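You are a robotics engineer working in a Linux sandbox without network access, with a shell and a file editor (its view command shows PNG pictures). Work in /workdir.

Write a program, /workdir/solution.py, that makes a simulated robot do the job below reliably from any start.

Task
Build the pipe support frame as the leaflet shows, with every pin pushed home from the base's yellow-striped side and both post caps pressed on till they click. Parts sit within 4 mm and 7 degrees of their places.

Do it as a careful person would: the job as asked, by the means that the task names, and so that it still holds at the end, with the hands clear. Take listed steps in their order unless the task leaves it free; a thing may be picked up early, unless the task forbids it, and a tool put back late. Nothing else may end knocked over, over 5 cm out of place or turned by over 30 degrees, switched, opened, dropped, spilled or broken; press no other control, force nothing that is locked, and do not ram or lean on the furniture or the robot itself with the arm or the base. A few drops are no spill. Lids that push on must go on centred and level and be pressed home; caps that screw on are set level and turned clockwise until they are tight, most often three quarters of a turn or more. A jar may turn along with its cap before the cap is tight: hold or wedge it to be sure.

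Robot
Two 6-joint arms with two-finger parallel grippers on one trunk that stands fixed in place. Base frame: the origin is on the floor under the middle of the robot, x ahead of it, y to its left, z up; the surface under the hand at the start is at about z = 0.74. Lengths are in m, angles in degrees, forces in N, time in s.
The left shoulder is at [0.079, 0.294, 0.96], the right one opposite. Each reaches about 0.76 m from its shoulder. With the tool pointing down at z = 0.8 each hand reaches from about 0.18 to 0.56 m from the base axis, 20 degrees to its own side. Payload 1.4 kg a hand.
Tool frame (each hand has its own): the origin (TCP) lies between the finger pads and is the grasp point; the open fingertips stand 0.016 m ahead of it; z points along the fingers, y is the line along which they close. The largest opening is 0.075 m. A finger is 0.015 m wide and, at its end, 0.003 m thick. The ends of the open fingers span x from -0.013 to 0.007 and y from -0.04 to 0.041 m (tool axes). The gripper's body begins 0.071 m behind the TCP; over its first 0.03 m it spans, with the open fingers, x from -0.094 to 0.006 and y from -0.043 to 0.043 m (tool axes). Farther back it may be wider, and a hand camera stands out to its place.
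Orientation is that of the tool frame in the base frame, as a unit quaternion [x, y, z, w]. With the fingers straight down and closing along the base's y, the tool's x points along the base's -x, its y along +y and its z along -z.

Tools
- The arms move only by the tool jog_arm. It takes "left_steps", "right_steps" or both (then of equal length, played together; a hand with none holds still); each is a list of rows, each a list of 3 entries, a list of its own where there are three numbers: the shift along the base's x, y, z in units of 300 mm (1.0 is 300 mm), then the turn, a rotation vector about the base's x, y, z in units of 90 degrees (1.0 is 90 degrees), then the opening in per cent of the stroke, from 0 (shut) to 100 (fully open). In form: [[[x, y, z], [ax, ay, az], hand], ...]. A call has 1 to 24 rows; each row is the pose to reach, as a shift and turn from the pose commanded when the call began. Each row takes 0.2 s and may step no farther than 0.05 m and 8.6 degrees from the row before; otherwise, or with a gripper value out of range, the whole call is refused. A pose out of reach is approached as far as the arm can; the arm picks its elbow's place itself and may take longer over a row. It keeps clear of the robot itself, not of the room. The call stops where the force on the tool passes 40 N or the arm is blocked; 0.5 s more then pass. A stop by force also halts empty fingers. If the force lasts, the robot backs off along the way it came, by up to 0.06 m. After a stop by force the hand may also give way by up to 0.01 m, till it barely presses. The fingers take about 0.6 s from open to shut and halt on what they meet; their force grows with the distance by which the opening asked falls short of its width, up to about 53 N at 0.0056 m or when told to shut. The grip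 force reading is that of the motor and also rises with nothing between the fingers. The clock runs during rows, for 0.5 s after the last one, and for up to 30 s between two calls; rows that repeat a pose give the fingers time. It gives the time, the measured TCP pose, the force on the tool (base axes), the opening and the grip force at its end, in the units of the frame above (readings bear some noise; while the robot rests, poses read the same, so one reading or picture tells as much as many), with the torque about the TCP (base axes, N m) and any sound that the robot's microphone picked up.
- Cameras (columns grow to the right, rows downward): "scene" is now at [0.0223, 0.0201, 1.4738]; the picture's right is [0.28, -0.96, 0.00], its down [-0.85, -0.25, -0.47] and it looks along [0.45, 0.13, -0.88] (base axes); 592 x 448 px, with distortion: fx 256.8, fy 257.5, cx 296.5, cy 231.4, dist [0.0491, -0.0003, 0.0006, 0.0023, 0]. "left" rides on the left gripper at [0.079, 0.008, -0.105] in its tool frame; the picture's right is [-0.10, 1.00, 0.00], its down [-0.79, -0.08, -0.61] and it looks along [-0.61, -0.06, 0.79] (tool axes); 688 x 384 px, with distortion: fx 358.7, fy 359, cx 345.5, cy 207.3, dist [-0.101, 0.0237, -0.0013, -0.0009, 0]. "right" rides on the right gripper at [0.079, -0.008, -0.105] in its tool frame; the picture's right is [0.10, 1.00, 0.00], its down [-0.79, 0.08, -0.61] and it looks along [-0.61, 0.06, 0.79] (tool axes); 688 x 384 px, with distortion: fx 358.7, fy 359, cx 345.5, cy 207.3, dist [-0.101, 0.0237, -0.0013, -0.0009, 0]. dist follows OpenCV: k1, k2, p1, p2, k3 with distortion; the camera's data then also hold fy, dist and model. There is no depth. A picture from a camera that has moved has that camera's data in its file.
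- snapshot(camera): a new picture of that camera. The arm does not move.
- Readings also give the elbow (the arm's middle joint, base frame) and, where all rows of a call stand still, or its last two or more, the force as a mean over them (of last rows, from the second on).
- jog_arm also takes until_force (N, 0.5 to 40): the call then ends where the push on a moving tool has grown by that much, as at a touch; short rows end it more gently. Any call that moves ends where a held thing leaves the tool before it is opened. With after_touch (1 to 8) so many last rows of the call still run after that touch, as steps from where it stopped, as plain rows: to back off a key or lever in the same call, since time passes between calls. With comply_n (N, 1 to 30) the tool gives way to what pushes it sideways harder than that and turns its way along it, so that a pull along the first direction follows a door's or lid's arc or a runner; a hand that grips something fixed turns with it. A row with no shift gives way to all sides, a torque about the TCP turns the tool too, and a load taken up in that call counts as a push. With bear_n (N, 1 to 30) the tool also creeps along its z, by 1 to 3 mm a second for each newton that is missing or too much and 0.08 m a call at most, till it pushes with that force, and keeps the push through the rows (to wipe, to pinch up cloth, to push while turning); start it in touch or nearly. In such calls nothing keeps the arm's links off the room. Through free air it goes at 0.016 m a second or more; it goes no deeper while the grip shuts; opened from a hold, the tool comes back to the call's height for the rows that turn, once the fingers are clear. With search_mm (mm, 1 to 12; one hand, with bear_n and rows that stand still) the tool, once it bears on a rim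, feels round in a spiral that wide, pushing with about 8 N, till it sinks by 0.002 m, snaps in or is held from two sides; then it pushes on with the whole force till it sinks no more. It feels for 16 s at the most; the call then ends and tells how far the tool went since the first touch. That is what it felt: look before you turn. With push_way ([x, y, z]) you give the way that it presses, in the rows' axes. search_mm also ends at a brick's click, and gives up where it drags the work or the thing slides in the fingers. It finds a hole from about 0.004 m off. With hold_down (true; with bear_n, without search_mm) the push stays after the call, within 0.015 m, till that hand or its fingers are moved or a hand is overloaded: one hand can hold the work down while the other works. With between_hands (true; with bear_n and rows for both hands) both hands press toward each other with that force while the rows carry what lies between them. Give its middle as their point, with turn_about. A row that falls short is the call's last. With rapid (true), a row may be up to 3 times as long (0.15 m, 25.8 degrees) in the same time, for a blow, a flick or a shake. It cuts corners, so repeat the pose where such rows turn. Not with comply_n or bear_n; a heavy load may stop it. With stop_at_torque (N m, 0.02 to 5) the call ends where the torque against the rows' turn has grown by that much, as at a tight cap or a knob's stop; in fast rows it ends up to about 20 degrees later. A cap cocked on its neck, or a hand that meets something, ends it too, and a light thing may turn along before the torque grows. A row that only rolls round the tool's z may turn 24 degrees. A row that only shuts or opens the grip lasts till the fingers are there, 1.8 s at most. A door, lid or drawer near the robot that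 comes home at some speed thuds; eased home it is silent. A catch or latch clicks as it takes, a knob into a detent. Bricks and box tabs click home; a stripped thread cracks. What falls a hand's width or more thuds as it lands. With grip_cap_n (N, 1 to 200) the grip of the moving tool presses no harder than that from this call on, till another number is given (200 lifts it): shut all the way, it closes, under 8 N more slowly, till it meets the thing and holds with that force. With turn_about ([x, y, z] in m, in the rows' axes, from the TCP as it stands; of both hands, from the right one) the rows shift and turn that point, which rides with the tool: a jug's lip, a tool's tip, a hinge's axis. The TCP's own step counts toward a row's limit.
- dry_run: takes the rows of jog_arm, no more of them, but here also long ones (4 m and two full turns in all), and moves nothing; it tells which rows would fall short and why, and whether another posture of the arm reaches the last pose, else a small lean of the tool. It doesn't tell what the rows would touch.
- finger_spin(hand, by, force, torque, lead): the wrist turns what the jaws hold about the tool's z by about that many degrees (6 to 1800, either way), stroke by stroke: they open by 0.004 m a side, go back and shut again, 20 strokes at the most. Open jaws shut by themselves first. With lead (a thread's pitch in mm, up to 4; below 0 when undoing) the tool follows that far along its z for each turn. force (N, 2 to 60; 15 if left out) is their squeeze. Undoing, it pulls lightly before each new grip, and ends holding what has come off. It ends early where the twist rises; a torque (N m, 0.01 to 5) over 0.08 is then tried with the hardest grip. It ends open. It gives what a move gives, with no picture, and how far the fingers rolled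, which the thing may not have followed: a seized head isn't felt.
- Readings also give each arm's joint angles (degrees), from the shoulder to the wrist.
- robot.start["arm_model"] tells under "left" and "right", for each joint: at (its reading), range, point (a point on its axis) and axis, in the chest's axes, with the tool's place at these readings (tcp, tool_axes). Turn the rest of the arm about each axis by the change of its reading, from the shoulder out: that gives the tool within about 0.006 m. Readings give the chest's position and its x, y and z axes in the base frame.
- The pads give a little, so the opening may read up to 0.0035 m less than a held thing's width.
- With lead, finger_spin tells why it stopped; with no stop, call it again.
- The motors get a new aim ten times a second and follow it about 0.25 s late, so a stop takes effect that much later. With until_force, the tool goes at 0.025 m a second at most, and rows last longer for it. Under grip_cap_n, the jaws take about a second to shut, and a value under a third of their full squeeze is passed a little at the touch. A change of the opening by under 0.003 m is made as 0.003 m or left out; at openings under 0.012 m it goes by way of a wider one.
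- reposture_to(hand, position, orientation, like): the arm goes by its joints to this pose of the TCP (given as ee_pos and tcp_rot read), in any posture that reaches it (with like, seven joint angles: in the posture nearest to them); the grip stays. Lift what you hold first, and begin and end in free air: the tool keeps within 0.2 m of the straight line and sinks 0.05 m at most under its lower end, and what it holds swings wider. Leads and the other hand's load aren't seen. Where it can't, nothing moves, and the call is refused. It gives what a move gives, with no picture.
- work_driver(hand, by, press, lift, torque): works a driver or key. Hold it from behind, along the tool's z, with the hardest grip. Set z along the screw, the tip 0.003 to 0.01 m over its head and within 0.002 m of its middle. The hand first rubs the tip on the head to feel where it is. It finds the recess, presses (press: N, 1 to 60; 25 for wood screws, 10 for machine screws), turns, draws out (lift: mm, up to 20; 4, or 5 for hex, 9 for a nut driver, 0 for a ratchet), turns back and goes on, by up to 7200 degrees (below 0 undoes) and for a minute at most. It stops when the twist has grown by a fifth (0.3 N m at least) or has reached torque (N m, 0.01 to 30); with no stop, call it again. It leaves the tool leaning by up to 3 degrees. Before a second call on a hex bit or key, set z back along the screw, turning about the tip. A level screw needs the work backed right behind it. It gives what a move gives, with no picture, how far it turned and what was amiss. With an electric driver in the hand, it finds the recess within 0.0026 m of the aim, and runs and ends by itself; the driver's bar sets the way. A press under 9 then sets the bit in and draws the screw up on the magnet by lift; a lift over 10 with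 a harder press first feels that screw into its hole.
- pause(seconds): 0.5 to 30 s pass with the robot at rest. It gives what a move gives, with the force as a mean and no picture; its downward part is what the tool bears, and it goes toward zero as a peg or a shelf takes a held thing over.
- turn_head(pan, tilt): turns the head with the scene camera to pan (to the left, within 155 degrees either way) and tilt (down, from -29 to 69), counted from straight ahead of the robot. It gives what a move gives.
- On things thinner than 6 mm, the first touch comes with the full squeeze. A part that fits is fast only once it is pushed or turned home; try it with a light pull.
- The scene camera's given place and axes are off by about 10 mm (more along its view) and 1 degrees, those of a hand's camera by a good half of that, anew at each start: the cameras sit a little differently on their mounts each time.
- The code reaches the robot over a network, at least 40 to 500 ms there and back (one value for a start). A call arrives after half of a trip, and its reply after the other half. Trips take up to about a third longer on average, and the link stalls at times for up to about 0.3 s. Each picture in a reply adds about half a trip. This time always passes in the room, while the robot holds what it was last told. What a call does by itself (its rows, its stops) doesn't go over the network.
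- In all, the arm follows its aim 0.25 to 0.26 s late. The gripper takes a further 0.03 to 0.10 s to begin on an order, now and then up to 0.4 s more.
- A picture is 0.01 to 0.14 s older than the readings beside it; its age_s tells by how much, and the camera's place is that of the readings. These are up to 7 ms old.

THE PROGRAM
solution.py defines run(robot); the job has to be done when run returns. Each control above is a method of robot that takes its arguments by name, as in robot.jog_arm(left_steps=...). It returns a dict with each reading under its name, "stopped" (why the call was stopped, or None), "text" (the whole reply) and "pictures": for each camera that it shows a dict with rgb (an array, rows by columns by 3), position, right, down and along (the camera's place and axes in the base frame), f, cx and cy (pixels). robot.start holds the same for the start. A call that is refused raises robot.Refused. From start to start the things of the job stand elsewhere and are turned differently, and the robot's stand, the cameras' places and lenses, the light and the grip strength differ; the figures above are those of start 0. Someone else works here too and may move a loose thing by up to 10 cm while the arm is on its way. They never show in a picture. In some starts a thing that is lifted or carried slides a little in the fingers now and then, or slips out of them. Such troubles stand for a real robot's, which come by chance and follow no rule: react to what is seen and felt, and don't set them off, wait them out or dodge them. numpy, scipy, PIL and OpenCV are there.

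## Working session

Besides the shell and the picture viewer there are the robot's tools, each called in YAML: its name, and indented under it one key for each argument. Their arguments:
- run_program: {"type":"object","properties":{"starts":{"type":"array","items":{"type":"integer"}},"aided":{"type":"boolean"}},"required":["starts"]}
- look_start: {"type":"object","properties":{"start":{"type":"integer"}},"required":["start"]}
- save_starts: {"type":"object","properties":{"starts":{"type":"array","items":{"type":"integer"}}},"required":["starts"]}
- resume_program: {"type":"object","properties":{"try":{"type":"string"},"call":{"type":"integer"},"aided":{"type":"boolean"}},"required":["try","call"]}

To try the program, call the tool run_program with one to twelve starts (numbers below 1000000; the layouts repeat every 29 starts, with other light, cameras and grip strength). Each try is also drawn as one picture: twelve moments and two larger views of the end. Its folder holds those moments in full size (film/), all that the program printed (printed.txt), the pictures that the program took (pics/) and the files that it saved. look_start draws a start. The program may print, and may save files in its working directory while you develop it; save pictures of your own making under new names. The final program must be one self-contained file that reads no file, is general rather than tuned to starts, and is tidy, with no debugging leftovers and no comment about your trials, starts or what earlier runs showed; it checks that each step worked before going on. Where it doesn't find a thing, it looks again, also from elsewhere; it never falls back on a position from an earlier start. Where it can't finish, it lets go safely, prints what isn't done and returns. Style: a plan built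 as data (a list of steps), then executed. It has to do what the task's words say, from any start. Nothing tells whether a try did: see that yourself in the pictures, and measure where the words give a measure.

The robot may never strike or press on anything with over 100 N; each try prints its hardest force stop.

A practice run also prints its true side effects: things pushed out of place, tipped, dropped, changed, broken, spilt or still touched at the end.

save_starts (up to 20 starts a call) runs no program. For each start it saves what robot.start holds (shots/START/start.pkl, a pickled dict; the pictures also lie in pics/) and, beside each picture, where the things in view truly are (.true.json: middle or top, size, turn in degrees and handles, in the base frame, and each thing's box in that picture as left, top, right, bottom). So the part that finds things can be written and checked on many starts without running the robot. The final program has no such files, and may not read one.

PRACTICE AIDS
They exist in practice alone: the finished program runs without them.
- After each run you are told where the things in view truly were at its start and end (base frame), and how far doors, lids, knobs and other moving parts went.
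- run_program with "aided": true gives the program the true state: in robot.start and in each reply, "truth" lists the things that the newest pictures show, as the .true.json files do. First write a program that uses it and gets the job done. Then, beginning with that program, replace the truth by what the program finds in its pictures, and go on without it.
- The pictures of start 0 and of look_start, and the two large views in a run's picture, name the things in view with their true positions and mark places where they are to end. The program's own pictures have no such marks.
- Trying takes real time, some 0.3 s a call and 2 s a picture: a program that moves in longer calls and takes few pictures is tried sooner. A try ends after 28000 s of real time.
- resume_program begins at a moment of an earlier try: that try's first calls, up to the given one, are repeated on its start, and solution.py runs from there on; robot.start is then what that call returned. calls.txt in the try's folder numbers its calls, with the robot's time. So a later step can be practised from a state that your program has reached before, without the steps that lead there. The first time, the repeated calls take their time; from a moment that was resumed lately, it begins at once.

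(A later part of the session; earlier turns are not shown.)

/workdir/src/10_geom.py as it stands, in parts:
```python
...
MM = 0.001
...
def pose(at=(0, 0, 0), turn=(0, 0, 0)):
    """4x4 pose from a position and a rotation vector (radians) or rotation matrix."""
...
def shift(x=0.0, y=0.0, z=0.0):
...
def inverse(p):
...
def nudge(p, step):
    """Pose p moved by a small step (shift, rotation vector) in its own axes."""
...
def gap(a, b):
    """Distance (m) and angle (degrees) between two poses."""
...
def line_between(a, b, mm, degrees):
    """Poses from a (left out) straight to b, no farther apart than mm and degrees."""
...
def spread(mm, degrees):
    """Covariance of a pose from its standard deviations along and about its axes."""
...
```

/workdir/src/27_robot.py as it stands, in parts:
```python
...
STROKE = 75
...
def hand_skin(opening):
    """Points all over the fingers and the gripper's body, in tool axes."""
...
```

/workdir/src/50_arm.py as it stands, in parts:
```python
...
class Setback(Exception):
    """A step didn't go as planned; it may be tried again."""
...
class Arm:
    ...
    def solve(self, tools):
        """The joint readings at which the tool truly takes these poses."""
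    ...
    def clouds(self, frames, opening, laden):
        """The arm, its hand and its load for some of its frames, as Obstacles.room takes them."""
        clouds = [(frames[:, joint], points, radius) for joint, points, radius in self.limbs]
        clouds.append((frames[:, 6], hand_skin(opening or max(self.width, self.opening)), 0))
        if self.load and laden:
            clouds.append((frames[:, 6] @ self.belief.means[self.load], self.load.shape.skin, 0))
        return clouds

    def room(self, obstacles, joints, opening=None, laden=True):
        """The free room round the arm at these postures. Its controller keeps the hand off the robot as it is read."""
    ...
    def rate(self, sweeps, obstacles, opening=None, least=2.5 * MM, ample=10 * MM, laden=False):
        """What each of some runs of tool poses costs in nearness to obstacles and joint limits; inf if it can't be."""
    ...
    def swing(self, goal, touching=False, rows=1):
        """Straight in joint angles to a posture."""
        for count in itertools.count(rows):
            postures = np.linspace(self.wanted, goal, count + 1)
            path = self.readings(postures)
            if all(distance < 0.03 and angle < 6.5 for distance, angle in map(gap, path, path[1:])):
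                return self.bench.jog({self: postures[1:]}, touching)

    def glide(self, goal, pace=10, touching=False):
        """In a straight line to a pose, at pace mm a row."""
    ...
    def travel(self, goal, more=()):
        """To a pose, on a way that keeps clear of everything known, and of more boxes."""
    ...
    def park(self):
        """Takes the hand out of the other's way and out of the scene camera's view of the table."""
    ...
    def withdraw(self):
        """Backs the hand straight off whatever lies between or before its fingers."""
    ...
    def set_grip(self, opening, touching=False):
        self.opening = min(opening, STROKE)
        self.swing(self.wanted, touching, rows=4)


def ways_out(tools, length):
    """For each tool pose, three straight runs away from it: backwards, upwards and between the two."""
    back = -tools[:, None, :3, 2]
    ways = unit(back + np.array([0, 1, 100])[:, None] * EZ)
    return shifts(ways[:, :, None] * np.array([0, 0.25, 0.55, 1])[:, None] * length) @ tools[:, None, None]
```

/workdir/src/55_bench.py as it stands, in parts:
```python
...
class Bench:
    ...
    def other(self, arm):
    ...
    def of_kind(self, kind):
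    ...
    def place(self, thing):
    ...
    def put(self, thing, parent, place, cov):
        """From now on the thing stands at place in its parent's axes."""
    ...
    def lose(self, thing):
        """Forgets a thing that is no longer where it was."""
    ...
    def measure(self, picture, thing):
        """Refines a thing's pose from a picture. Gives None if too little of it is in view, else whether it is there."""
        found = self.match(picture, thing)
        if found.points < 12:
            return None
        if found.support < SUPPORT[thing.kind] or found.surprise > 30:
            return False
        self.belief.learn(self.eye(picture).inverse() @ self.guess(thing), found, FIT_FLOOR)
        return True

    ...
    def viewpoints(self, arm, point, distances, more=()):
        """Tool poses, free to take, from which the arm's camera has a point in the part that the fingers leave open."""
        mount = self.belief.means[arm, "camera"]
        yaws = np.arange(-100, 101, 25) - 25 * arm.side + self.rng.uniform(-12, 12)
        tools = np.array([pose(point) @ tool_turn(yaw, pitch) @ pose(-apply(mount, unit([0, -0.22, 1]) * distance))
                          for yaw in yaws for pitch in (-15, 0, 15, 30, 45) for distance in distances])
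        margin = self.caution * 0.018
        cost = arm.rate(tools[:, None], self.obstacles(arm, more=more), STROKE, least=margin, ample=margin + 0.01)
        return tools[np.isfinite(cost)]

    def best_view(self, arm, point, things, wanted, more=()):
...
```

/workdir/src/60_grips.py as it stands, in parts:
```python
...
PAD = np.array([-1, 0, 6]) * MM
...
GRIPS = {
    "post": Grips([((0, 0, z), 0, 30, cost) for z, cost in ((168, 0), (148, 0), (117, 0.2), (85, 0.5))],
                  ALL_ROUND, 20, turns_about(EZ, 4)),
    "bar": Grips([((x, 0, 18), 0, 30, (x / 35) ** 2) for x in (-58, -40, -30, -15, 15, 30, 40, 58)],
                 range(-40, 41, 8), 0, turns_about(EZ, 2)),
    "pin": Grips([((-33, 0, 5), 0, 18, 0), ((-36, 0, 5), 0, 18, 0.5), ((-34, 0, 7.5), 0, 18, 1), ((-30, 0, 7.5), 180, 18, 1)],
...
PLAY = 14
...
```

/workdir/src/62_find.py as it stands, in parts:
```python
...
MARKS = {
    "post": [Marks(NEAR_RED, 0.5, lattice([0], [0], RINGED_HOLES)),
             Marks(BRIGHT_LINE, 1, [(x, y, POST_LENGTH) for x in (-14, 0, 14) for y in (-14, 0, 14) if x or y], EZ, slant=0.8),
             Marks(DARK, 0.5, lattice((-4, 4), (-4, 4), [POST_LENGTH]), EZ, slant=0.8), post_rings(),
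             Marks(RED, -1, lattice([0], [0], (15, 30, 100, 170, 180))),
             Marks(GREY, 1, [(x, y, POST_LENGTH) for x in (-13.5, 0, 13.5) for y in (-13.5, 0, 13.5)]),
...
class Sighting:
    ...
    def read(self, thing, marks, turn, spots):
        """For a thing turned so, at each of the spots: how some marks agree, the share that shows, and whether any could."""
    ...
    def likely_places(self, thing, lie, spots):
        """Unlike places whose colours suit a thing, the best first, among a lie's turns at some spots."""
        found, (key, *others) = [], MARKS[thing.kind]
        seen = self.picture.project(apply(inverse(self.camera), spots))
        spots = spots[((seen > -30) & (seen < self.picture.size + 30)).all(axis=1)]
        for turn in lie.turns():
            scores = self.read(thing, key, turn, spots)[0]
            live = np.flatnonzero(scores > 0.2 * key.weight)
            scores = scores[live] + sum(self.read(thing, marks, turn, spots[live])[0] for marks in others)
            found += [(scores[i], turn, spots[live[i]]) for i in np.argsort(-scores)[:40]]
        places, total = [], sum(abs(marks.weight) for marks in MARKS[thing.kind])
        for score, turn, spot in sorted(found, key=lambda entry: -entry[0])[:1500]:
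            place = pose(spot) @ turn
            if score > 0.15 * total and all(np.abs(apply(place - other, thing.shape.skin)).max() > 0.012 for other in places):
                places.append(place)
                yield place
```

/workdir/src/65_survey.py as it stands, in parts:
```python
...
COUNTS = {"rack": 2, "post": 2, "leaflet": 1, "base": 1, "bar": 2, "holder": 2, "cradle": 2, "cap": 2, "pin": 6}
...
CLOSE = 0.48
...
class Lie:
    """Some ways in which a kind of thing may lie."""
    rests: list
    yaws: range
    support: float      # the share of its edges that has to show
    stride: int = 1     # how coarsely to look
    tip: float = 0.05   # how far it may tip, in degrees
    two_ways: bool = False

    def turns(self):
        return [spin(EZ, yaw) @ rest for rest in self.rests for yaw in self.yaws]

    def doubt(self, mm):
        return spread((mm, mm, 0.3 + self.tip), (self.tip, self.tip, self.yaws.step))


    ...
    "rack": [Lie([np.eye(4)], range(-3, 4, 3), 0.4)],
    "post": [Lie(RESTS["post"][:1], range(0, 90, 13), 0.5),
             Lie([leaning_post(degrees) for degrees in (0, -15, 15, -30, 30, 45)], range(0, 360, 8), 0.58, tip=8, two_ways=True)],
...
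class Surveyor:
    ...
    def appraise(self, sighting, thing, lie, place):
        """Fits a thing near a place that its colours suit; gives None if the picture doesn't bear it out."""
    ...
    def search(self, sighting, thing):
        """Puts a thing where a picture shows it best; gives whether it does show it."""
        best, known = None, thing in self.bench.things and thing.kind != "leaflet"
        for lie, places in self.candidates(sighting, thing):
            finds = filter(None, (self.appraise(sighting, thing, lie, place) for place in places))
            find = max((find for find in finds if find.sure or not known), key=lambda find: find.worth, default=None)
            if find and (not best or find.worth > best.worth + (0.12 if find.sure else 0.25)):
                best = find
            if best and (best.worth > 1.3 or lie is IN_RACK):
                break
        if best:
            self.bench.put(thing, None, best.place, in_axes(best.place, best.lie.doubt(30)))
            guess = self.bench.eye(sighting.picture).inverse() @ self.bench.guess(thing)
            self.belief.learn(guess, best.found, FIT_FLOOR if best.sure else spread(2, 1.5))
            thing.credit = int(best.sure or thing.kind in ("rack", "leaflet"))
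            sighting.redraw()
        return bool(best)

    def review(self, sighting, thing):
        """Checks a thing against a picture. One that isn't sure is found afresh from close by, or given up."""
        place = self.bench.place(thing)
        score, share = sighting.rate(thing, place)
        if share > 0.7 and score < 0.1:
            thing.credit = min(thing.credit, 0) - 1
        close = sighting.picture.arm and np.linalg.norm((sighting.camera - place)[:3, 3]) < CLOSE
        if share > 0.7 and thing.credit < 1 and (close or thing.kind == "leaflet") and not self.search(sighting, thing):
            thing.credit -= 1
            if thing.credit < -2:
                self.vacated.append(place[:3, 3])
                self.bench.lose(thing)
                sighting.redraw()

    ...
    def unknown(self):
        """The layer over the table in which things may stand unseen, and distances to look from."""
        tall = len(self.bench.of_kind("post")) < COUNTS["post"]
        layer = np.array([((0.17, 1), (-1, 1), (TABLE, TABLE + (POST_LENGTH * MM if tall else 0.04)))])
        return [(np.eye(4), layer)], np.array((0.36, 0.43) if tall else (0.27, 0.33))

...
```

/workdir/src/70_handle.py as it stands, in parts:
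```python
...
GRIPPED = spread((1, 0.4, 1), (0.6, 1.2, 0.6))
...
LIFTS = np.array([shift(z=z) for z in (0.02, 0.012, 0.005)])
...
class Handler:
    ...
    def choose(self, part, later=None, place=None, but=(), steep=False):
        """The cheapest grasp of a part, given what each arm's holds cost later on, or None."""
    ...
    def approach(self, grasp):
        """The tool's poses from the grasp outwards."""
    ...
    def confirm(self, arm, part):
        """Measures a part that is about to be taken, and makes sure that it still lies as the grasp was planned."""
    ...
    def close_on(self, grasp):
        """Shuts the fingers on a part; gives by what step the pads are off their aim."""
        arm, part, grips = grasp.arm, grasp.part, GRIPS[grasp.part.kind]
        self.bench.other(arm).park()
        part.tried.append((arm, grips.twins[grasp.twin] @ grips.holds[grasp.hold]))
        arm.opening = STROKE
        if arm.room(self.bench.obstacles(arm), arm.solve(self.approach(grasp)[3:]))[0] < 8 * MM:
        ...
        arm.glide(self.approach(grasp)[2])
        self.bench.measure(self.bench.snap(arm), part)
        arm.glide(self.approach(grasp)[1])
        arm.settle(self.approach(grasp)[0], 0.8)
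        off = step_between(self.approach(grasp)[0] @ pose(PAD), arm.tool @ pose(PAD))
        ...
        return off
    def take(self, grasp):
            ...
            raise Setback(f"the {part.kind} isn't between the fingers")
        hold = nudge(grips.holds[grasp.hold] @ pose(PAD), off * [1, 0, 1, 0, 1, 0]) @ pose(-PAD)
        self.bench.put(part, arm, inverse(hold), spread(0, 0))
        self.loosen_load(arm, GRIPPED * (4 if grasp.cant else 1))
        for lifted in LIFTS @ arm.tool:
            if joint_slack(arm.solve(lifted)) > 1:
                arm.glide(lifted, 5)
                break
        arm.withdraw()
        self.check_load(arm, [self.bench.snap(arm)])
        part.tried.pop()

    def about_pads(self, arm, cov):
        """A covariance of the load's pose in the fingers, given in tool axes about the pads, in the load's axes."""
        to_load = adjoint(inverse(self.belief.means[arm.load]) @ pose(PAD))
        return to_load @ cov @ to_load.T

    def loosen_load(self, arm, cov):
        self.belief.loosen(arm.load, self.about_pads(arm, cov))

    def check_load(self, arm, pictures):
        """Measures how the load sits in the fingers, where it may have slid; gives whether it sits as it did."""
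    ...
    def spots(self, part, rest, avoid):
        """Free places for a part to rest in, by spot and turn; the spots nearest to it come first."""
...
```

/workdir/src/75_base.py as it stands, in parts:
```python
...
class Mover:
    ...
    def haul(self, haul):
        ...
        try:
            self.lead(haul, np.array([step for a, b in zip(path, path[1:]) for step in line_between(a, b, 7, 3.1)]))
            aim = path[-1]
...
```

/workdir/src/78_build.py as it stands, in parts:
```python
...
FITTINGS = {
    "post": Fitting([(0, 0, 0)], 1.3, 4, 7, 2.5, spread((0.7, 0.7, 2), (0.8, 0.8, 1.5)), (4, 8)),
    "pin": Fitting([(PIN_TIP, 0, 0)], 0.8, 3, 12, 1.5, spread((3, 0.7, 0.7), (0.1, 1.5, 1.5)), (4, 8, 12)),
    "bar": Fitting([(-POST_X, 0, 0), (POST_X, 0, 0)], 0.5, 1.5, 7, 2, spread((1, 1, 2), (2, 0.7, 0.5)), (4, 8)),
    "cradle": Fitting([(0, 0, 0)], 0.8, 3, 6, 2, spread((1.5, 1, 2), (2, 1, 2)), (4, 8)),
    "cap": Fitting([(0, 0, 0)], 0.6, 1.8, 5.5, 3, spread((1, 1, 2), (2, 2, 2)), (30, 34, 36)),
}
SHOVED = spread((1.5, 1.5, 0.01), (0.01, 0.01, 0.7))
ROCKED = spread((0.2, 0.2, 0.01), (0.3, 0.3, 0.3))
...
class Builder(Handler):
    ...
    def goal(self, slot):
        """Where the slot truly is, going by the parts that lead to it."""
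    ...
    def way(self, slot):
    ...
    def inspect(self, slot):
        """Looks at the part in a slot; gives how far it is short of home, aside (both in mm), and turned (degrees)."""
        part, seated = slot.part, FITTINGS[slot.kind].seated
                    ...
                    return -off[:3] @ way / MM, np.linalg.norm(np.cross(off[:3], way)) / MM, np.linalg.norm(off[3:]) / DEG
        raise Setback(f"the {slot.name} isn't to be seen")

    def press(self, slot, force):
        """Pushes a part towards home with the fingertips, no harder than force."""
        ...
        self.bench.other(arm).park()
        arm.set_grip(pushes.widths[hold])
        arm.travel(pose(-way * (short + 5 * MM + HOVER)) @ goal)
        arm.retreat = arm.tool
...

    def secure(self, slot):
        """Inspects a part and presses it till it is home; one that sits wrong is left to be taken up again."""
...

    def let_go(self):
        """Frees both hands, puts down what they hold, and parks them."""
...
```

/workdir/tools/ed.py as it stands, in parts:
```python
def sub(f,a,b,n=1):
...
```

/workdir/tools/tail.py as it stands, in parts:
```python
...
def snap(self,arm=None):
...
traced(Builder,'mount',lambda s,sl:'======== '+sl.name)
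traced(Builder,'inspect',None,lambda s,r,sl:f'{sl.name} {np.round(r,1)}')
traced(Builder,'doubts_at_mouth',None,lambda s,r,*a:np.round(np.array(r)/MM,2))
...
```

```bash
cd /workdir && grep -n "def hand_skin" -B3 -A14 src/27_robot.py; grep -n "def beads" -A6 src/10_geom.py; grep -n "def line_between" -A10 src/10_geom.py; cat tools/rl.py | head -50; cat tools/rp.py | head -40; grep -n "\.opening = " src/*.py; ls runs | tail -20
```

```text
80-    return np.interp(z, (-56, -46, -14, 16), (27, 22, 8, 3))
81-
82-
83:def hand_skin(opening):
84-    """Points all over the fingers and the gripper's body, in tool axes."""
85-    rim = np.vstack([beads(a, b, 8 if max(a[1], b[1]) > 0 else 14)[1:]
86-                     for a, b in zip(FINGER_PROFILE, FINGER_PROFILE[1:] + FINGER_PROFILE[:1])])
87-    x, z = np.vstack([rim, [(-5, 0), (-10, -15), (-25, -18), (-10, -35), (-30, -35)]]).T
88-    fingers = [np.column_stack([x, side * (opening / 2 + depth * finger_thickness(z)), z])
89-               for side in (-1, 1) for depth in (0, 1)]
90-    return np.vstack(fingers + [box_edges(GRIPPER_BODY, 18), [(x, 0, -55) for x in range(-80, 0, 16)]]) * MM
91-
92-
93-@lru_cache(maxsize=None)
94-def hand_shape(opening):
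95-    """The fingers as their own camera sees them, in tool axes."""
96-    s = Shape(2.5, ((-24, 7), (-opening / 2 - 8, opening / 2 + 8), (-3, 16)),
97-              ((-60, 7), (-opening / 2 - 16, opening / 2 + 16), (-30, -3)),
76:def line_between(a, b, mm, degrees):
77-    """Poses from a (left out) straight to b, no farther apart than mm and degrees."""
78-    distance, angle = gap(a, b)
79-    count = int(max(1, np.ceil(distance / MM / mm), np.ceil(angle / degrees)))
80-    step = step_between(a, b)
81-    return np.array([nudge(a, step * (i + 1) / count) for i in range(count)])
82-
83-
84-def adjoint(p):
85-    """Turns a small step in p's own axes into the same step in its parent's axes."""
86-    out = np.zeros((6, 6))
import sys,pickle,glob,numpy as np
sys.path.insert(0,'/workdir/tools')
from dev import *
np.set_printoptions(precision=1,suppress=True,linewidth=200)
def load(run):
    d=glob.glob(f'/workdir/runs/{int(run):03d}_*')[0] if '_' not in str(run) else '/workdir/runs/'+run
    return pickle.load(open(d+'/log.pkl','rb'))
def rd(r,n): return pose(r[n+'_ee_pos'],Rotation.from_quat(r[n+'_tcp_rot']).as_matrix())
import dev
class _U(pickle.Unpickler):
    def persistent_load(s,i):
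        if i.startswith('S:'): return SHAPES[i[2:]]
        if i.startswith('C:'): return getattr(dev,i[2:])
        return (lambda p:np.ones(p.shape[:-1],bool)) if i=='lambda' else None
def state(run,n): return _U(open(f'/workdir/runs/{run}/state_{n}.pkl','rb')).load()
def plan_view(bench,extra=(),pts=(),name='a'):
    S=900; im=np.full((int(.85*S),int(1.5*S),3),255,np.uint8); px=lambda p:np.c_[(.75-p[:,1])*S,(.9-p[:,0])*S].astype(np.int32)
    def dr(bodies,col,t=1):
        for P,bulk in bodies:
            for b in bulk: cv2.polylines(im,[cv2.convexHull(px(apply(P,list(itertools.product(*b)))))],True,col,t)
    dr(extra,(200,200,255)); dr([(np.eye(4),ROOM[:1])]+bench.keep_out,(150,150,150)); dr(bench.bodies(bench.things),(0,0,0),2)
    for p in pts: cv2.circle(im,tuple(px(np.array([p]))[0].tolist()),3,(0,160,0),-1)
    cv2.imwrite(f'/workdir/view/{name}.png',cv2.resize(im,None,fx=.7,fy=.7,interpolation=cv2.INTER_AREA))
def fresh(b):
    for a in b.bench.arms: a.parking=shift(0.16,0.5*a.side,1.0)@tool_turn(60*a.side,10)
    return b
# replays the survey on the logged pictures of runs: rp.py RUN,RUN [-v kinds]; appraisals go to /tmp/app_RUN.pkl
import sys,glob,pickle,time
for _f in sorted(glob.glob('/workdir/src/[0-8]*.py'))+['/workdir/tools/tail.py','/workdir/tools/svlog.py']: exec(compile(open(_f).read(),_f,'exec'))
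class Fake:
    def turn_head(s,**k): pass
    def snapshot(s,camera): CALLS.append(('snapshot',{},s.r)); return s.r
def replay(run,verbose=(),limit=30):
    L=pickle.load(open(f'/workdir/runs/{run}/log.pkl','rb'))['calls']; CALLS.clear(); NOTES.clear(); BENCH.clear(); FITS.clear()
    shots=[]; last=None
    for n,k,r in L:
        if 'left_ee_pos' in r:
            last=r
            if min(r['left_width'],r['right_width'])<.05: break
        if n=='snapshot': shots.append((k['camera'],last,r))
    scenes=[s for s in shots[:4] if s[0]=='scene']; hands=[s for s in shots if s[0]!='scene'][:limit]
    F=Fake(); F.start,F.r=scenes[-1][1:]; F.start=dict(F.start,pictures=dict.fromkeys(('left','right'),hands[0][2]['pictures'][hands[0][0]] if hands else F.r['pictures']['scene'])); bench=Bench(F); sv=Surveyor(bench); APP=[]
    for a in bench.arms: a.parking=a.tool
    inner=Surveyor.appraise
    def ap(s,thing,lie,place):
        r=inner(sv,s,thing,lie,place); f=LASTFIT[0]; _rate_=_rate(s,thing,s.camera@f.place)
        APP.append(dict(run=run,pic=len(CALLS),kind=thing.kind,hand=bool(s.picture.arm),lie=([i for i,l in enumerate(LIES[thing.kind]) if l is lie]+[-1])[0],place=s.camera@f.place,dist=np.linalg.norm(f.place[:3,3]),sup=f.support,n=f.points,sur=f.surprise,col=_rate_[0],share=_rate_[1],ok=bool(r),lead=s.lead(thing,s.camera@f.place) if lie.two_ways else 0))
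        return r
    sv.appraise=ap; t0=time.time()
    try: sv.first_look()
    except Setback as e: _print(run,e)
    first=[(t.kind,t.credit) for t in bench.things]
    _print(run,'scene',end=' '); report(bench)
    for i,(cam,rd,r) in enumerate(hands):
        arm=bench.arms[cam=='right']; F.r=r
        for a in bench.arms: a.take_in(rd)
        p=bench.snap(arm)
        if i<12:
            HP=[p] if i%6==0 else HP+[p]
            if i%6==5: bench.measure_hand(arm,HP)
            target=bench.of_kind('base')[0] if i%6 not in(2,4) else max(bench.of_kind('rack'),key=lambda t:arm.side*bench.place(t)[1,3])
            if bench.measure(p,target):
                for t in bench.things:
                    if t is not target and t.kind in LANDMARKS: bench.measure(p,t)
        if i>=12 or i%6>=4:
            for t in bench.things:
src/50_arm.py:30:        self.opening = STROKE
src/50_arm.py:259:        self.opening = min(opening, STROKE)
src/65_survey.py:241:            arm.opening = STROKE
src/70_handle.py:78:        arm.opening = STROKE
src/70_handle.py:83:        arm.opening = grips.widths[grasp.hold] + PLAY
src/75_base.py:122:            arm.opening = STROKE
src/75_base.py:126:            arm.opening = SOCKET_OPENING
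src/78_build.py:199:            helper.opening = STROKE
src/78_build.py:259:                arm.opening = STROKE
020_start150
020_start151
020_start153
020_start174
020_start177
020_start189
021_start174
022_start203
022_start206
022_start208
022_start218
022_start228
022_start231
023_start215
023_start216
023_start219
023_start220
023_start221
023_start222
023_start223
```

```bash
cd /workdir && cat > /tmp/e1.py <<'EOF'
from ed import sub
sub('src/50_arm.py','hand_skin(opening or max(self.width, self.opening))','hand_skin(max(self.width, self.opening) if opening is None else opening)')
sub('src/50_arm.py','''            if all(distance < 0.03 and angle < 6.5 for distance, angle in map(gap, path, path[1:])):
''','''            short = all(distance < 0.03 and angle < 6.5 for distance, angle in map(gap, path, path[1:]))
            if short and np.abs(postures[1] - postures[0]).max() < 7:
''')
sub('src/50_arm.py','''        self.swing(self.wanted, touching, rows=4)
''','''        self.swing(self.wanted, touching, rows=4)

    def reopen(self, opening):
        """Sets the empty fingers to another opening, after backing off from whatever they would meet on the way."""
        if abs(opening - self.opening) > 3:
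            obstacles, widths = self.bench.obstacles(self), np.linspace(self.width, opening, 8)
            for _ in range(2):
                if min(self.room(obstacles, self.joints, width)[0] for width in widths) < 4 * MM:
                    self.withdraw()
            self.set_grip(opening)
''')
sub('src/55_bench.py','''        margin = self.caution * 0.018
        cost = arm.rate(tools[:, None], self.obstacles(arm, more=more), STROKE, least=margin, ample=margin + 0.01)
        return tools[np.isfinite(cost)]
''','''        obstacles, margin = self.obstacles(arm, more=more), self.caution * 0.018
        cost = sum(arm.rate(tools[:, None], obstacles, opening, least=margin, ample=2 * margin) for opening in (STROKE, 20))
        return tools[np.isfinite(cost)]
''')
sub('src/65_survey.py','            arm.opening = STROKE\n','            arm.reopen(STROKE)\n')
sub('src/75_base.py','            arm.opening = STROKE\n','            arm.reopen(STROKE)\n')
sub('src/75_base.py','line_between(a, b, 7, 3.1)','line_between(a, b, 5, 2.1)')
sub('src/78_build.py','            helper.opening = STROKE\n','            helper.reopen(STROKE)\n')
sub('src/78_build.py','                arm.opening = STROKE\n','                arm.reopen(STROKE)\n')
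sub('src/78_build.py','        arm.set_grip(pushes.widths[hold])\n','        arm.reopen(pushes.widths[hold])\n')
sub('src/70_handle.py','''        arm.opening = STROKE
        if arm.room(self.bench.obstacles(arm), arm.solve(self.approach(grasp)[3:]))[0] < 8 * MM:
            arm.set_grip(grips.widths[grasp.hold] + PLAY)
''','''        roomy = arm.room(self.bench.obstacles(arm), arm.solve(self.approach(grasp)[3:]), STROKE)[0] > 8 * MM
        arm.reopen(STROKE if roomy else grips.widths[grasp.hold] + PLAY)
''')
sub('src/70_handle.py','''        self.bench.measure(self.bench.snap(arm), part)
        arm.glide(self.approach(grasp)[1])
''','''        if self.bench.measure(self.bench.snap(arm), part) is False:
            self.confirm(arm, part)
        arm.glide(self.approach(grasp)[1])
''')
sub('src/70_handle.py','''        hold = nudge(grips.holds[grasp.hold] @ pose(PAD), off * [1, 0, 1, 0, 1, 0]) @ pose(-PAD)
        self.bench.put(part, arm, inverse(hold), spread(0, 0))
        self.loosen_load(arm, GRIPPED * (4 if grasp.cant else 1))
        for lifted in LIFTS @ arm.tool:
''','''        hold = nudge(grips.holds[grasp.hold] @ pose(PAD), off * [1, 0, 1, 0, 1, 0]) @ pose(-PAD)
        self.lift(arm, part, hold, CANTED if grasp.cant else GRIPPED)
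        part.tried.pop()

    def pluck(self, grasp):
        """Takes up a part by feel alone, with the fingers wide open."""
        arm = grasp.arm
        self.bench.other(arm).park()
        arm.reopen(STROKE)
        arm.travel(self.approach(grasp)[3])
        arm.glide(self.approach(grasp)[0], 4)
        arm.set_grip(0, touching=True)
        self.lift(arm, grasp.part, GRIPS[grasp.part.kind].holds[grasp.hold], SLID)

    def lift(self, arm, part, hold, doubt):
        self.bench.put(part, arm, inverse(hold), spread(0, 0))
        self.loosen_load(arm, doubt)
        for lifted in LIFTS @ arm.tool:
''')
sub('src/70_handle.py','''        self.check_load(arm, [self.bench.snap(arm)])
        part.tried.pop()

    def about''','''        self.check_load(arm, [self.bench.snap(arm)])

    def about''')
sub('src/70_handle.py','''SLID = ''','''CANTED = spread((2, 1, 2), (4, 2.4, 3))
SLID = ''')
sub('src/78_build.py','''        """Looks at the part in a slot; gives how far it is short of home, aside (both in mm), and turned (degrees)."""''',
'''        """Gives how far the part in a slot is short of home, aside (both in mm) and turned (degrees); None if unseen."""''')
sub('src/78_build.py','''        raise Setback(f"the {slot.name} isn't to be seen")

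''','''        return None

''')
old=open('src/78_build.py').read(); a=old.index('    def secure(self'); b=old.index('    def let_go(self')
new='''    def vacate(self, slot):
        """Gives up the part in a slot. One that may still be perched there is felt for and taken off."""
        part, slot.part = slot.part, None
        self.bench.put(part, None, shift(z=5 * MM) @ self.goal(slot), spread(0, 0))
        grasp = slot.kind in PERCHED and self.choose(part)
        if grasp:
            self.pluck(grasp)
        else:
            self.bench.lose(part)

    def secure(self, slot):
        """Inspects a part and presses it till it is home."""
        fitting = FITTINGS[slot.kind]
        for force in (*fitting.forces, None):
            clicked = slot.kind == "cap" and self.bench.clicked
            found = self.inspect(slot) or ((0, 0, 0) if clicked else self.inspect(slot))
            short, aside, turned = found or (np.inf,) * 3
            if not found or slot.kind in PERCHED and not clicked and (aside > 2.8 or turned > 6 or short > 7):
                self.vacate(slot)
                raise Setback(f"the {slot.name} " + ("sits askew" if found else "isn't to be seen"))
            if short < (fitting.home if force else 3) and turned < 6 and (clicked or slot.kind != "cap"):
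                return
            if force:
                self.press(slot, force)
        raise Setback(f"the {slot.name} isn't home")

'''
open('src/78_build.py','w').write(old[:a]+new+old[b:])
sub('src/78_build.py','SHOVED = ','PERCHED = "cradle", "cap"\nSHOVED = ')
sub('tools/tail.py',"f'{sl.name} {np.round(r,1)}'","f'{sl.name} {r and np.round(r,1)}'")
# survey
sub('src/65_survey.py','''            finds = filter(None, (self.appraise(sighting, thing, lie, place) for place in places))
            find = max((find for find in finds if find.sure or not known), key=lambda find: find.worth, default=None)
''','''            finds = [find for place in places if (find := self.appraise(sighting, thing, lie, place))
                     and (find.sure or not known or gap(place, self.bench.place(thing))[0] < 0.015)]
            find = max(finds, key=lambda find: find.worth, default=None)
''')
sub('src/65_survey.py','''        if best:
            self.bench.put''','''        if best and (best.sure or not known):
            self.bench.put''')
sub('src/65_survey.py','''        if share > 0.7 and score < 0.1:
            thing.credit = min(thing.credit, 0) - 1
        close = sighting.picture.arm and np.linalg.norm((sighting.camera - place)[:3, 3]) < CLOSE
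''','''        close = sighting.picture.arm and np.linalg.norm((sighting.camera - place)[:3, 3]) < CLOSE
        if share > 0.7 and score < 0.1 and (close or not sighting.picture.arm):
            thing.credit = min(thing.credit, 0) - 1
''')
sub('src/65_survey.py','''        tall = len(self.bench.of_kind("post")) < COUNTS["post"]
''','''        posts = self.bench.of_kind("post")
        tall = sum(post.credit > 0 or self.bench.place(post)[2, 2] > 0.9 for post in posts) < COUNTS["post"]
''')
sub('src/65_survey.py','''    two_ways: bool = False
''','''    two_ways: bool = False
    keys: tuple = (0,)  # the marks of which one has to show
''')
sub('src/65_survey.py','range(0, 90, 13), 0.5),','range(0, 90, 13), 0.5, keys=(0, 2)),')
sub('src/62_find.py','''        found, (key, *others) = [], MARKS[thing.kind]
''','''        found, every = [], MARKS[thing.kind]
''')
sub('src/62_find.py','''            scores = self.read(thing, key, turn, spots)[0]
            live = np.flatnonzero(scores > 0.2 * key.weight)
            scores = scores[live] + sum(self.read(thing, marks, turn, spots[live])[0] for marks in others)
            found += [(scores[i], turn, spots[live[i]]) for i in np.argsort(-scores)[:40]]
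        places, total = [], sum(abs(marks.weight) for marks in MARKS[thing.kind])
''','''            keys = [self.read(thing, every[key], turn, spots)[0] / every[key].weight for key in lie.keys]
            live = spots[np.max(keys, axis=0) > 0.2]
            scores = sum(self.read(thing, marks, turn, live)[0] for marks in every)
            found += [(scores[i], turn, live[i]) for i in np.argsort(-scores)[:40]]
        places, total = [], sum(abs(marks.weight) for marks in every)
''')
EOF
tools/py /tmp/e1.py && tools/dv && sed -n 40,70p tools/rp.py && time tools/py tools/rp.py 023_start223,023_start219 2>&1 | tail -20
```

```text
            for t in bench.things:
                if i>=12 and t.credit>0 and t.kind!='leaflet': bench.measure(p,t)
            sv.scan(Sighting(bench,p),[k for k in ORDER if k!='leaflet'])
    _print(f'   end {time.time()-t0:.0f}s',end=' '); report(bench)
    T=[t for _,_,r in shots for t in r.get('truth',[]) if t['name'] in KIND]
    for a in APP:
        if a['kind'] in MID: a['d']=min(np.linalg.norm(t['centre']-apply(a['place'],EZ*MID[a['kind']])) for t in T if KIND[t['name']]==a['kind'])
    pickle.dump(APP,open(f'/tmp/app_{run}.pkl','wb')); open(f'/tmp/notes_{run}.txt','w').write('\n'.join(NOTES))
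    for l in NOTES:
        if ('search' in l or 'review' in l) and any(' '+k+' ' in l for k in verbose): _print(l[:200])
if __name__=='__main__':
    for run in sys.argv[1].split(','): replay(run,sys.argv[2:])
023_start223 scene survey [ 10. -13.   0.] 1 pics pin d7 y2 t90/90; pin d7 y2 t90/90; pin d7 y1 t90/90; post d9 y0 t0/0; post d9 y-1 t0/0; bar d6 y0 t0/0; cap d7 y3 t0/0
   end 58s survey [ 8. -4. -0.] 31 pics unsure ['post']
023_start219 scene survey [-13.  -9.   0.] 1 pics 
   end 95s survey [-3. -5. -0.] 24 pics 
real	2m34.852s
user	2m29.112s
sys	0m3.108s
```

run_program:
  starts: [251,253,254,255,256,258,259]
  aided: true

```text
start 251: the program ran to its end; ended at 63 s after 14 calls; force stops 0; side effects: none; picture: runs/024_start251/film.png
truly, at the start (base frame, m): frame base middle [0.438, 0.024, 0.768], turned -89.0 degrees; frame post middle [0.533, 0.143, 0.835], turned -18.0 degrees; frame pin middle [0.388, 0.382, 0.763], turned -90.0 degrees; frame pin middle [0.388, 0.33, 0.763], turned -90.0 degrees; frame pin middle [0.388, 0.278, 0.763], turned -90.0 degrees; frame crossbar middle [0.254, 0.23, 0.755], turned -89.0 degrees; pipe cradle middle [0.324, 0.111, 0.755], turned 180.0 degrees; frame post middle [0.324, -0.104, 0.835], turned 124.0 degrees; frame pin middle [0.388, -0.218, 0.763], turned -90.0 degrees; frame pin middle [0.388, -0.27, 0.763], turned -90.0 degrees; frame pin middle [0.388, -0.322, 0.763], turned -90.0 degrees; frame crossbar middle [0.265, -0.267, 0.755], turned -79.0 degrees; pipe cradle middle [0.475, -0.351, 0.755], turned 77.0 degrees; post cap middle [0.358, 0.209, 0.751], turned -127.0 degrees; post cap middle [0.586, -0.343, 0.751], turned 14.0 degrees; leaflet middle [0.728,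 0.141, 0.873], turned -88.0 degrees
truly, at the end (base frame, m): frame base middle [0.438, 0.024, 0.768], turned -89.0 degrees; frame post middle [0.533, 0.143, 0.835], turned -18.0 degrees; frame pin middle [0.388, 0.382, 0.763], turned -90.0 degrees; frame pin middle [0.388, 0.33, 0.763], turned -90.0 degrees; frame pin middle [0.388, 0.278, 0.763], turned -90.0 degrees; frame crossbar middle [0.254, 0.23, 0.755], turned -89.0 degrees; pipe cradle middle [0.324, 0.111, 0.755], turned 180.0 degrees; frame post middle [0.324, -0.104, 0.835], turned 124.0 degrees; frame pin middle [0.388, -0.218, 0.763], turned -90.0 degrees; frame pin middle [0.388, -0.27, 0.763], turned -90.0 degrees; frame pin middle [0.388, -0.322, 0.763], turned -90.0 degrees; frame crossbar middle [0.265, -0.267, 0.755], turned -79.0 degrees; pipe cradle middle [0.475, -0.351, 0.755], turned 77.0 degrees; post cap middle [0.358, 0.209, 0.751], turned -127.0 degrees; post cap middle [0.586, -0.343, 0.751], turned 14.0 degrees; lock bolt middle [0.312, 0.594, 0.772], turned -90.0 degrees
[6] find the parts: a rack isn't to be seen
[14] Not done: find the parts; calibrate the arms; look at each part from c
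cpu 50 calls 14

start 253: the program ran to its end; ended at 524 s after 291 calls; force stops 0; side effects: none; picture: runs/024_start253/film.png
truly, at the start (base frame, m): frame base middle [0.414, 0.094, 0.768], turned -91.0 degrees; frame post middle [0.415, 0.507, 0.835], turned -59.0 degrees; frame pin middle [0.388, 0.432, 0.763], turned -90.0 degrees; frame pin middle [0.388, 0.38, 0.763], turned -90.0 degrees; frame pin middle [0.388, 0.328, 0.763], turned -90.0 degrees; frame crossbar middle [0.29, 0.387, 0.755], turned -88.0 degrees; pipe cradle middle [0.535, 0.214, 0.755], turned -40.0 degrees; frame post middle [0.275, 0.04, 0.835], turned -105.0 degrees; frame pin middle [0.388, -0.168, 0.763], turned -90.0 degrees; frame pin middle [0.388, -0.22, 0.763], turned -90.0 degrees; frame pin middle [0.388, -0.272, 0.763], turned -90.0 degrees; frame crossbar middle [0.289, -0.245, 0.755], turned -84.0 degrees; pipe cradle middle [0.546, 0.02, 0.755], turned 173.0 degrees; post cap middle [0.569, 0.484, 0.751], turned 7.0 degrees; post cap middle [0.519, -0.34, 0.751], turned 50.0 degrees
truly, at the end (base frame, m): frame base middle [0.414, 0.094, 0.768], turned -91.0 degrees; frame post middle [0.411, -0.006, 0.847], turned -91.0 degrees; frame pin middle [0.388, 0.432, 0.763], turned -90.0 degrees; frame pin middle [0.388, 0.38, 0.763], turned -90.0 degrees; frame pin middle [0.388, 0.328, 0.763], turned -90.0 degrees; frame crossbar middle [0.29, 0.387, 0.755], turned -88.0 degrees; pipe cradle middle [0.535, 0.214, 0.755], turned -40.0 degrees; frame post middle [0.416, 0.194, 0.847], turned -91.0 degrees; frame pin middle [0.405, 0.194, 0.782], turned -84.0 degrees; frame pin middle [0.388, -0.22, 0.763], turned -90.0 degrees;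 frame pin middle [0.39, -0.006, 0.781], turned -82.0 degrees; frame crossbar middle [0.289, -0.245, 0.755], turned -84.0 degrees; pipe cradle middle [0.546, 0.02, 0.755], turned 173.0 degrees; post cap middle [0.569, 0.484, 0.751], turned 7.0 degrees; post cap middle [0.519, -0.34, 0.751], turned 50.0 degrees; lock bolt middle [0.312, 0.644, 0.772], turned -90.0 degrees
survey [ 2. -6. -0.] 23 pics pin d22 y2 t89/90; cap d12 y0 t0/0; FALSE holder [0.529, -0.149, 0.739]
[248] pin at 30 right post: no finger reaches the pin at 30 rig
[291] Not done: pin at 30 right post; pin at 65 left po
cpu 116 calls 291

start 254: the program ran to its end; ended at 1463 s after 934 calls; force stops 0; side effects: none; picture: runs/024_start254/film.png
truly, at the start (base frame, m): frame base middle [0.452, -0.045, 0.768], turned 104.0 degrees; frame post middle [0.494, 0.358, 0.835], turned 61.0 degrees; frame pin middle [0.388, 0.332, 0.763], turned -90.0 degrees; frame pin middle [0.388, 0.28, 0.763], turned -90.0 degrees; frame pin middle [0.388, 0.228, 0.763], turned -90.0 degrees; frame crossbar middle [0.245, 0.181, 0.755], turned -93.0 degrees; pipe cradle middle [0.351, 0.149, 0.755], turned 58.0 degrees; frame post middle [0.63, -0.392, 0.835], turned 115.0 degrees; frame pin middle [0.388, -0.268, 0.763], turned -90.0 degrees; frame pin middle [0.388, -0.32, 0.763], turned -90.0 degrees; frame pin middle [0.388, -0.372, 0.763], turned -90.0 degrees; frame crossbar middle [0.286, -0.307, 0.755], turned -80.0 degrees; pipe cradle middle [0.482, -0.35, 0.755], turned 79.0 degrees; post cap middle [0.456, 0.16, 0.751], turned 82.0 degrees; post cap middle [0.578, -0.171, 0.751], turned 86.0 degrees
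truly, at the end (base frame, m): frame base middle [0.445, -0.054, 0.768], turned -84.0 degrees; frame post middle [0.435, 0.046, 0.847], turned -84.0 degrees; frame pin middle [0.447, -0.154, 0.816], turned -83.0 degrees; frame pin middle [0.423, 0.045, 0.782], turned -85.0 degrees; frame pin middle [0.428, 0.045, 0.886], turned -85.0 degrees; frame crossbar middle [0.445, -0.053, 0.906], turned -85.0 degrees; pipe cradle middle [0.446, -0.053, 0.924], turned 95.0 degrees; frame post middle [0.455, -0.153, 0.847], turned 96.0 degrees; frame pin middle [0.442, -0.154, 0.781], turned -82.0 degrees; frame pin middle [0.428, 0.046, 0.816], turned -84.0 degrees; frame pin middle [0.448, -0.153, 0.886], turned -84.0 degrees; frame crossbar middle [0.445, -0.053, 0.836], turned 96.0 degrees; pipe cradle middle [0.445, -0.053, 0.854], turned 96.0 degrees; post cap middle [0.435, 0.046, 0.945], turned 6.0 degrees; post cap middle [0.455, -0.153, 0.945], turned 6.0 degrees; lock bolt middle [0.312, 0.544, 0.772], turned -90.0 degrees
survey [-4.  4. -0.] 23 pics 
[677] upper crossbar: a bar has moved
[934] The frame is built.
cpu 140 calls 934

start 255: the program ran to its end; ended at 1657 s after 1128 calls; force stops 0; side effects: none; picture: runs/024_start255/film.png
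truly, at the start (base frame, m): frame base middle [0.37, 0.008, 0.768], turned -104.0 degrees; frame post middle [0.511, -0.068, 0.835], turned 56.0 degrees; frame pin middle [0.338, 0.332, 0.763], turned -90.0 degrees; frame pin middle [0.338, 0.28, 0.763], turned -90.0 degrees; frame pin middle [0.338, 0.228, 0.763], turned -90.0 degrees; frame crossbar middle [0.216, 0.16, 0.755], turned -96.0 degrees; pipe cradle middle [0.485, 0.349, 0.755], turned 40.0 degrees; frame post middle [0.566, -0.388, 0.835], turned 146.0 degrees; frame pin middle [0.338, -0.268, 0.763], turned -90.0 degrees; frame pin middle [0.338, -0.32, 0.763], turned -90.0 degrees; frame pin middle [0.338, -0.372, 0.763], turned -90.0 degrees; frame crossbar middle [0.213, -0.236, 0.755], turned -93.0 degrees; pipe cradle middle [0.583, -0.307, 0.755], turned -123.0 degrees; post cap middle [0.602, 0.385, 0.751], turned -36.0 degrees; post cap middle [0.381, -0.198, 0.751], turned -83.0 degrees; leaflet middle [0.667, 0.029, 0.873], turned -85.0 degrees
truly, at the end (base frame, m): frame base middle [0.442, -0.05, 0.768], turned -82.0 degrees; frame post middle [0.428, 0.049, 0.847], turned 98.0 degrees; frame pin middle [0.421, 0.048, 0.886], turned -82.0 degrees; frame pin middle [0.421, 0.049, 0.816], turned -83.0 degrees; frame pin middle [0.416, 0.048, 0.782], turned -91.0 degrees; frame crossbar middle [0.443, -0.051, 0.906], turned -82.0 degrees; pipe cradle middle [0.443, -0.051, 0.924], turned -82.0 degrees; frame post middle [0.456, -0.149, 0.847], turned -173.0 degrees; frame pin middle [0.449, -0.151, 0.886], turned -82.0 degrees; frame pin middle [0.449, -0.15, 0.816], turned -82.0 degrees; frame pin middle [0.443, -0.151, 0.782], turned -74.0 degrees; frame crossbar middle [0.443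, -0.05, 0.836], turned 98.0 degrees; pipe cradle middle [0.444, -0.05, 0.854], turned -82.0 degrees; post cap middle [0.456, -0.149, 0.945], turned -83.0 degrees; post cap middle [0.428, 0.049, 0.945], turned -82.0 degrees; lock bolt middle [0.262, 0.544, 0.772], turned -90.0 degrees
survey [ 2. -4. -0.] 24 pics 
[525] lower crossbar: the bar sits badly in the fingers
[1128] The frame is built.
cpu 151 calls 1128

start 256: the program ran to its end; ended at 1507 s after 1092 calls; force stops 0; side effects: none; picture: runs/024_start256/film.png
truly, at the start (base frame, m): frame base middle [0.357, -0.084, 0.768], turned -179.0 degrees; frame post middle [0.593, 0.335, 0.835], turned -33.0 degrees; frame pin middle [0.338, 0.332, 0.763], turned -90.0 degrees; frame pin middle [0.338, 0.28, 0.763], turned -90.0 degrees; frame pin middle [0.338, 0.228, 0.763], turned -90.0 degrees; frame crossbar middle [0.217, 0.193, 0.755], turned -107.0 degrees; pipe cradle middle [0.396, 0.05, 0.755], turned -165.0 degrees; frame post middle [0.392, -0.193, 0.835], turned -19.0 degrees; frame pin middle [0.338, -0.268, 0.763], turned -90.0 degrees; frame pin middle [0.338, -0.32, 0.763], turned -90.0 degrees; frame pin middle [0.338, -0.372, 0.763], turned -90.0 degrees; frame crossbar middle [0.218, -0.311, 0.755], turned -94.0 degrees; pipe cradle middle [0.329, -0.18, 0.755], turned -2.0 degrees; post cap middle [0.359, 0.141, 0.751], turned 177.0 degrees; post cap middle [0.545, -0.431, 0.751], turned 173.0 degrees; leaflet middle [0.642, -0.028, 0.873], turned -95.0 degrees
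truly, at the end (base frame, m): frame base middle [0.447, -0.048, 0.768], turned -81.0 degrees; frame post middle [0.432, 0.05, 0.847], turned -81.0 degrees; frame pin middle [0.425, 0.049, 0.816], turned -81.0 degrees; frame pin middle [0.425, 0.049, 0.886], turned -81.0 degrees; frame pin middle [0.42, 0.048, 0.782], turned -82.0 degrees; frame crossbar middle [0.447, -0.048, 0.906], turned -81.0 degrees; pipe cradle middle [0.449, -0.049, 0.854], turned 99.0 degrees; frame post middle [0.463, -0.147, 0.847], turned 9.0 degrees; frame pin middle [0.45, -0.149, 0.781], turned -80.0 degrees; frame pin middle [0.455, -0.149, 0.886], turned -80.0 degrees; frame pin middle [0.455, -0.148, 0.816], turned -81.0 degrees; frame crossbar middle [0.448, -0.049, 0.836], turned 99.0 degrees; pipe cradle middle [0.448, -0.048, 0.924], turned -81.0 degrees; post cap middle [0.432, 0.05, 0.945], turned -171.0 degrees; post cap middle [0.463, -0.147, 0.945], turned -81.0 degrees; lock bolt middle [0.262, 0.544, 0.772], turned -90.0 degrees
survey [-2.  3. -0.] 20 pics 
[524] lower crossbar: the right hand stops short
[808] upper crossbar: stopped in row 5 (left hand): the held thing left the 
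[1092] The frame is built.
cpu 145 calls 1092

start 258: the program ran to its end; ended at 1045 s after 620 calls; force stops 7, the hardest at 40 N; side effects: none; picture: runs/024_start258/film.png
truly, at the start (base frame, m): frame base middle [0.375, 0.03, 0.768], turned -86.0 degrees; frame post middle [0.609, 0.331, 0.835], turned -19.0 degrees; frame pin middle [0.388, 0.382, 0.763], turned -90.0 degrees; frame pin middle [0.388, 0.33, 0.763], turned -90.0 degrees; frame pin middle [0.388, 0.278, 0.763], turned -90.0 degrees; frame crossbar middle [0.279, 0.324, 0.755], turned -93.0 degrees; pipe cradle middle [0.665, 0.334, 0.755], turned -91.0 degrees; frame post middle [0.654, -0.233, 0.835], turned -3.0 degrees; frame pin middle [0.388, -0.218, 0.763], turned -90.0 degrees; frame pin middle [0.388, -0.27, 0.763], turned -90.0 degrees; frame pin middle [0.388, -0.322, 0.763], turned -90.0 degrees; frame crossbar middle [0.276, -0.281, 0.755], turned -100.0 degrees; pipe cradle middle [0.631, -0.291, 0.755], turned 176.0 degrees; post cap middle [0.569, 0.015, 0.751], turned 1.0 degrees; post cap middle [0.554, -0.342, 0.751], turned 34.0 degrees
truly, at the end (base frame, m): frame base middle [0.443, 0.061, 0.768], turned -97.0 degrees; frame post middle [0.456, 0.16, 0.847], turned -8.0 degrees; frame pin middle [0.449, 0.161, 0.816], turned -98.0 degrees; frame pin middle [0.444, 0.161, 0.782], turned -99.0 degrees; frame pin middle [0.418, -0.037, 0.782], turned -96.0 degrees; frame crossbar middle [0.443, 0.062, 0.836], turned -97.0 degrees; pipe cradle middle [0.665, 0.334, 0.755], turned -91.0 degrees; frame post middle [0.43, -0.038, 0.847], turned 82.0 degrees; frame pin middle [0.423, -0.037, 0.816], turned -97.0 degrees; frame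 pin middle [0.388, -0.27, 0.763], turned -90.0 degrees; frame pin middle [0.388, -0.322, 0.763], turned -90.0 degrees; frame crossbar middle [0.276, -0.281, 0.755], turned -100.0 degrees; pipe cradle middle [0.625, -0.321, 0.755], turned 180.0 degrees; post cap middle [0.569, 0.015, 0.751], turned 1.0 degrees; post cap middle [0.554, -0.342, 0.751], turned 34.0 degrees; lock bolt middle [0.312, 0.594, 0.772], turned -90.0 degrees
[37] calibrate the arms: the right hand stops short
[39] calibrate the arms: row 1 steps farther than a row can; nothing moved
survey [ 4. -2. -0.] 44 pics post d2 y5 t0/0
[551] cradle on the lower crossbar: the cradle sits badly in the fingers
[618] Not done: cradle on the lower crossbar; pin at 135 left pos
cpu 116 calls 618

start 259: the program ran to its end; ended at 1261 s after 931 calls; force stops 0; side effects: none; picture: runs/024_start259/film.png
truly, at the start (base frame, m): frame base middle [0.527, 0.061, 0.768], turned -77.0 degrees; frame post middle [0.524, 0.42, 0.835], turned -166.0 degrees; frame pin middle [0.438, 0.432, 0.763], turned -90.0 degrees; frame pin middle [0.438, 0.38, 0.763], turned -90.0 degrees; frame pin middle [0.438, 0.328, 0.763], turned -90.0 degrees; frame crossbar middle [0.307, 0.361, 0.755], turned -99.0 degrees; pipe cradle middle [0.471, 0.253, 0.755], turned 108.0 degrees; frame post middle [0.399, 0.072, 0.835], turned -45.0 degrees; frame pin middle [0.438, -0.168, 0.763], turned -90.0 degrees; frame pin middle [0.438, -0.22, 0.763], turned -90.0 degrees; frame pin middle [0.438, -0.272, 0.763], turned -90.0 degrees; frame crossbar middle [0.337, -0.195, 0.755], turned 82.0 degrees; pipe cradle middle [0.597, -0.306, 0.755], turned -48.0 degrees; post cap middle [0.652, 0.437,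 0.751], turned -125.0 degrees; post cap middle [0.42, -0.327, 0.751], turned -86.0 degrees
truly, at the end (base frame, m): frame base middle [0.442, 0.108, 0.768], turned -98.0 degrees; frame post middle [0.428, 0.009, 0.847], turned 172.0 degrees; frame pin middle [0.442, 0.209, 0.781], turned -105.0 degrees; frame pin middle [0.448, 0.208, 0.886], turned -98.0 degrees; frame pin middle [0.448, 0.208, 0.816], turned -98.0 degrees; frame crossbar middle [0.442, 0.108, 0.836], turned -98.0 degrees; pipe cradle middle [0.442, 0.107, 0.854], turned 82.0 degrees; frame post middle [0.455, 0.207, 0.847], turned -8.0 degrees; frame pin middle [0.416, 0.011, 0.782], turned -96.0 degrees; frame pin middle [0.421, 0.01, 0.886], turned -96.0 degrees; frame pin middle [0.421, 0.009, 0.816], turned -96.0 degrees; frame crossbar middle [0.442, 0.108, 0.906], turned 82.0 degrees; pipe cradle middle [0.443, 0.108, 0.924], turned 82.0 degrees; post cap middle [0.455, 0.207, 0.945], turned -98.0 degrees; post cap middle [0.428, 0.009, 0.945], turned -98.0 degrees; lock bolt middle [0.362, 0.644, 0.772], turned -90.0 degrees
survey [-8.  2. -0.] 24 pics 
[512] cradle on the lower crossbar: the cradle sits badly in the fingers
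[931] The frame is built.
cpu 153 calls 931
```

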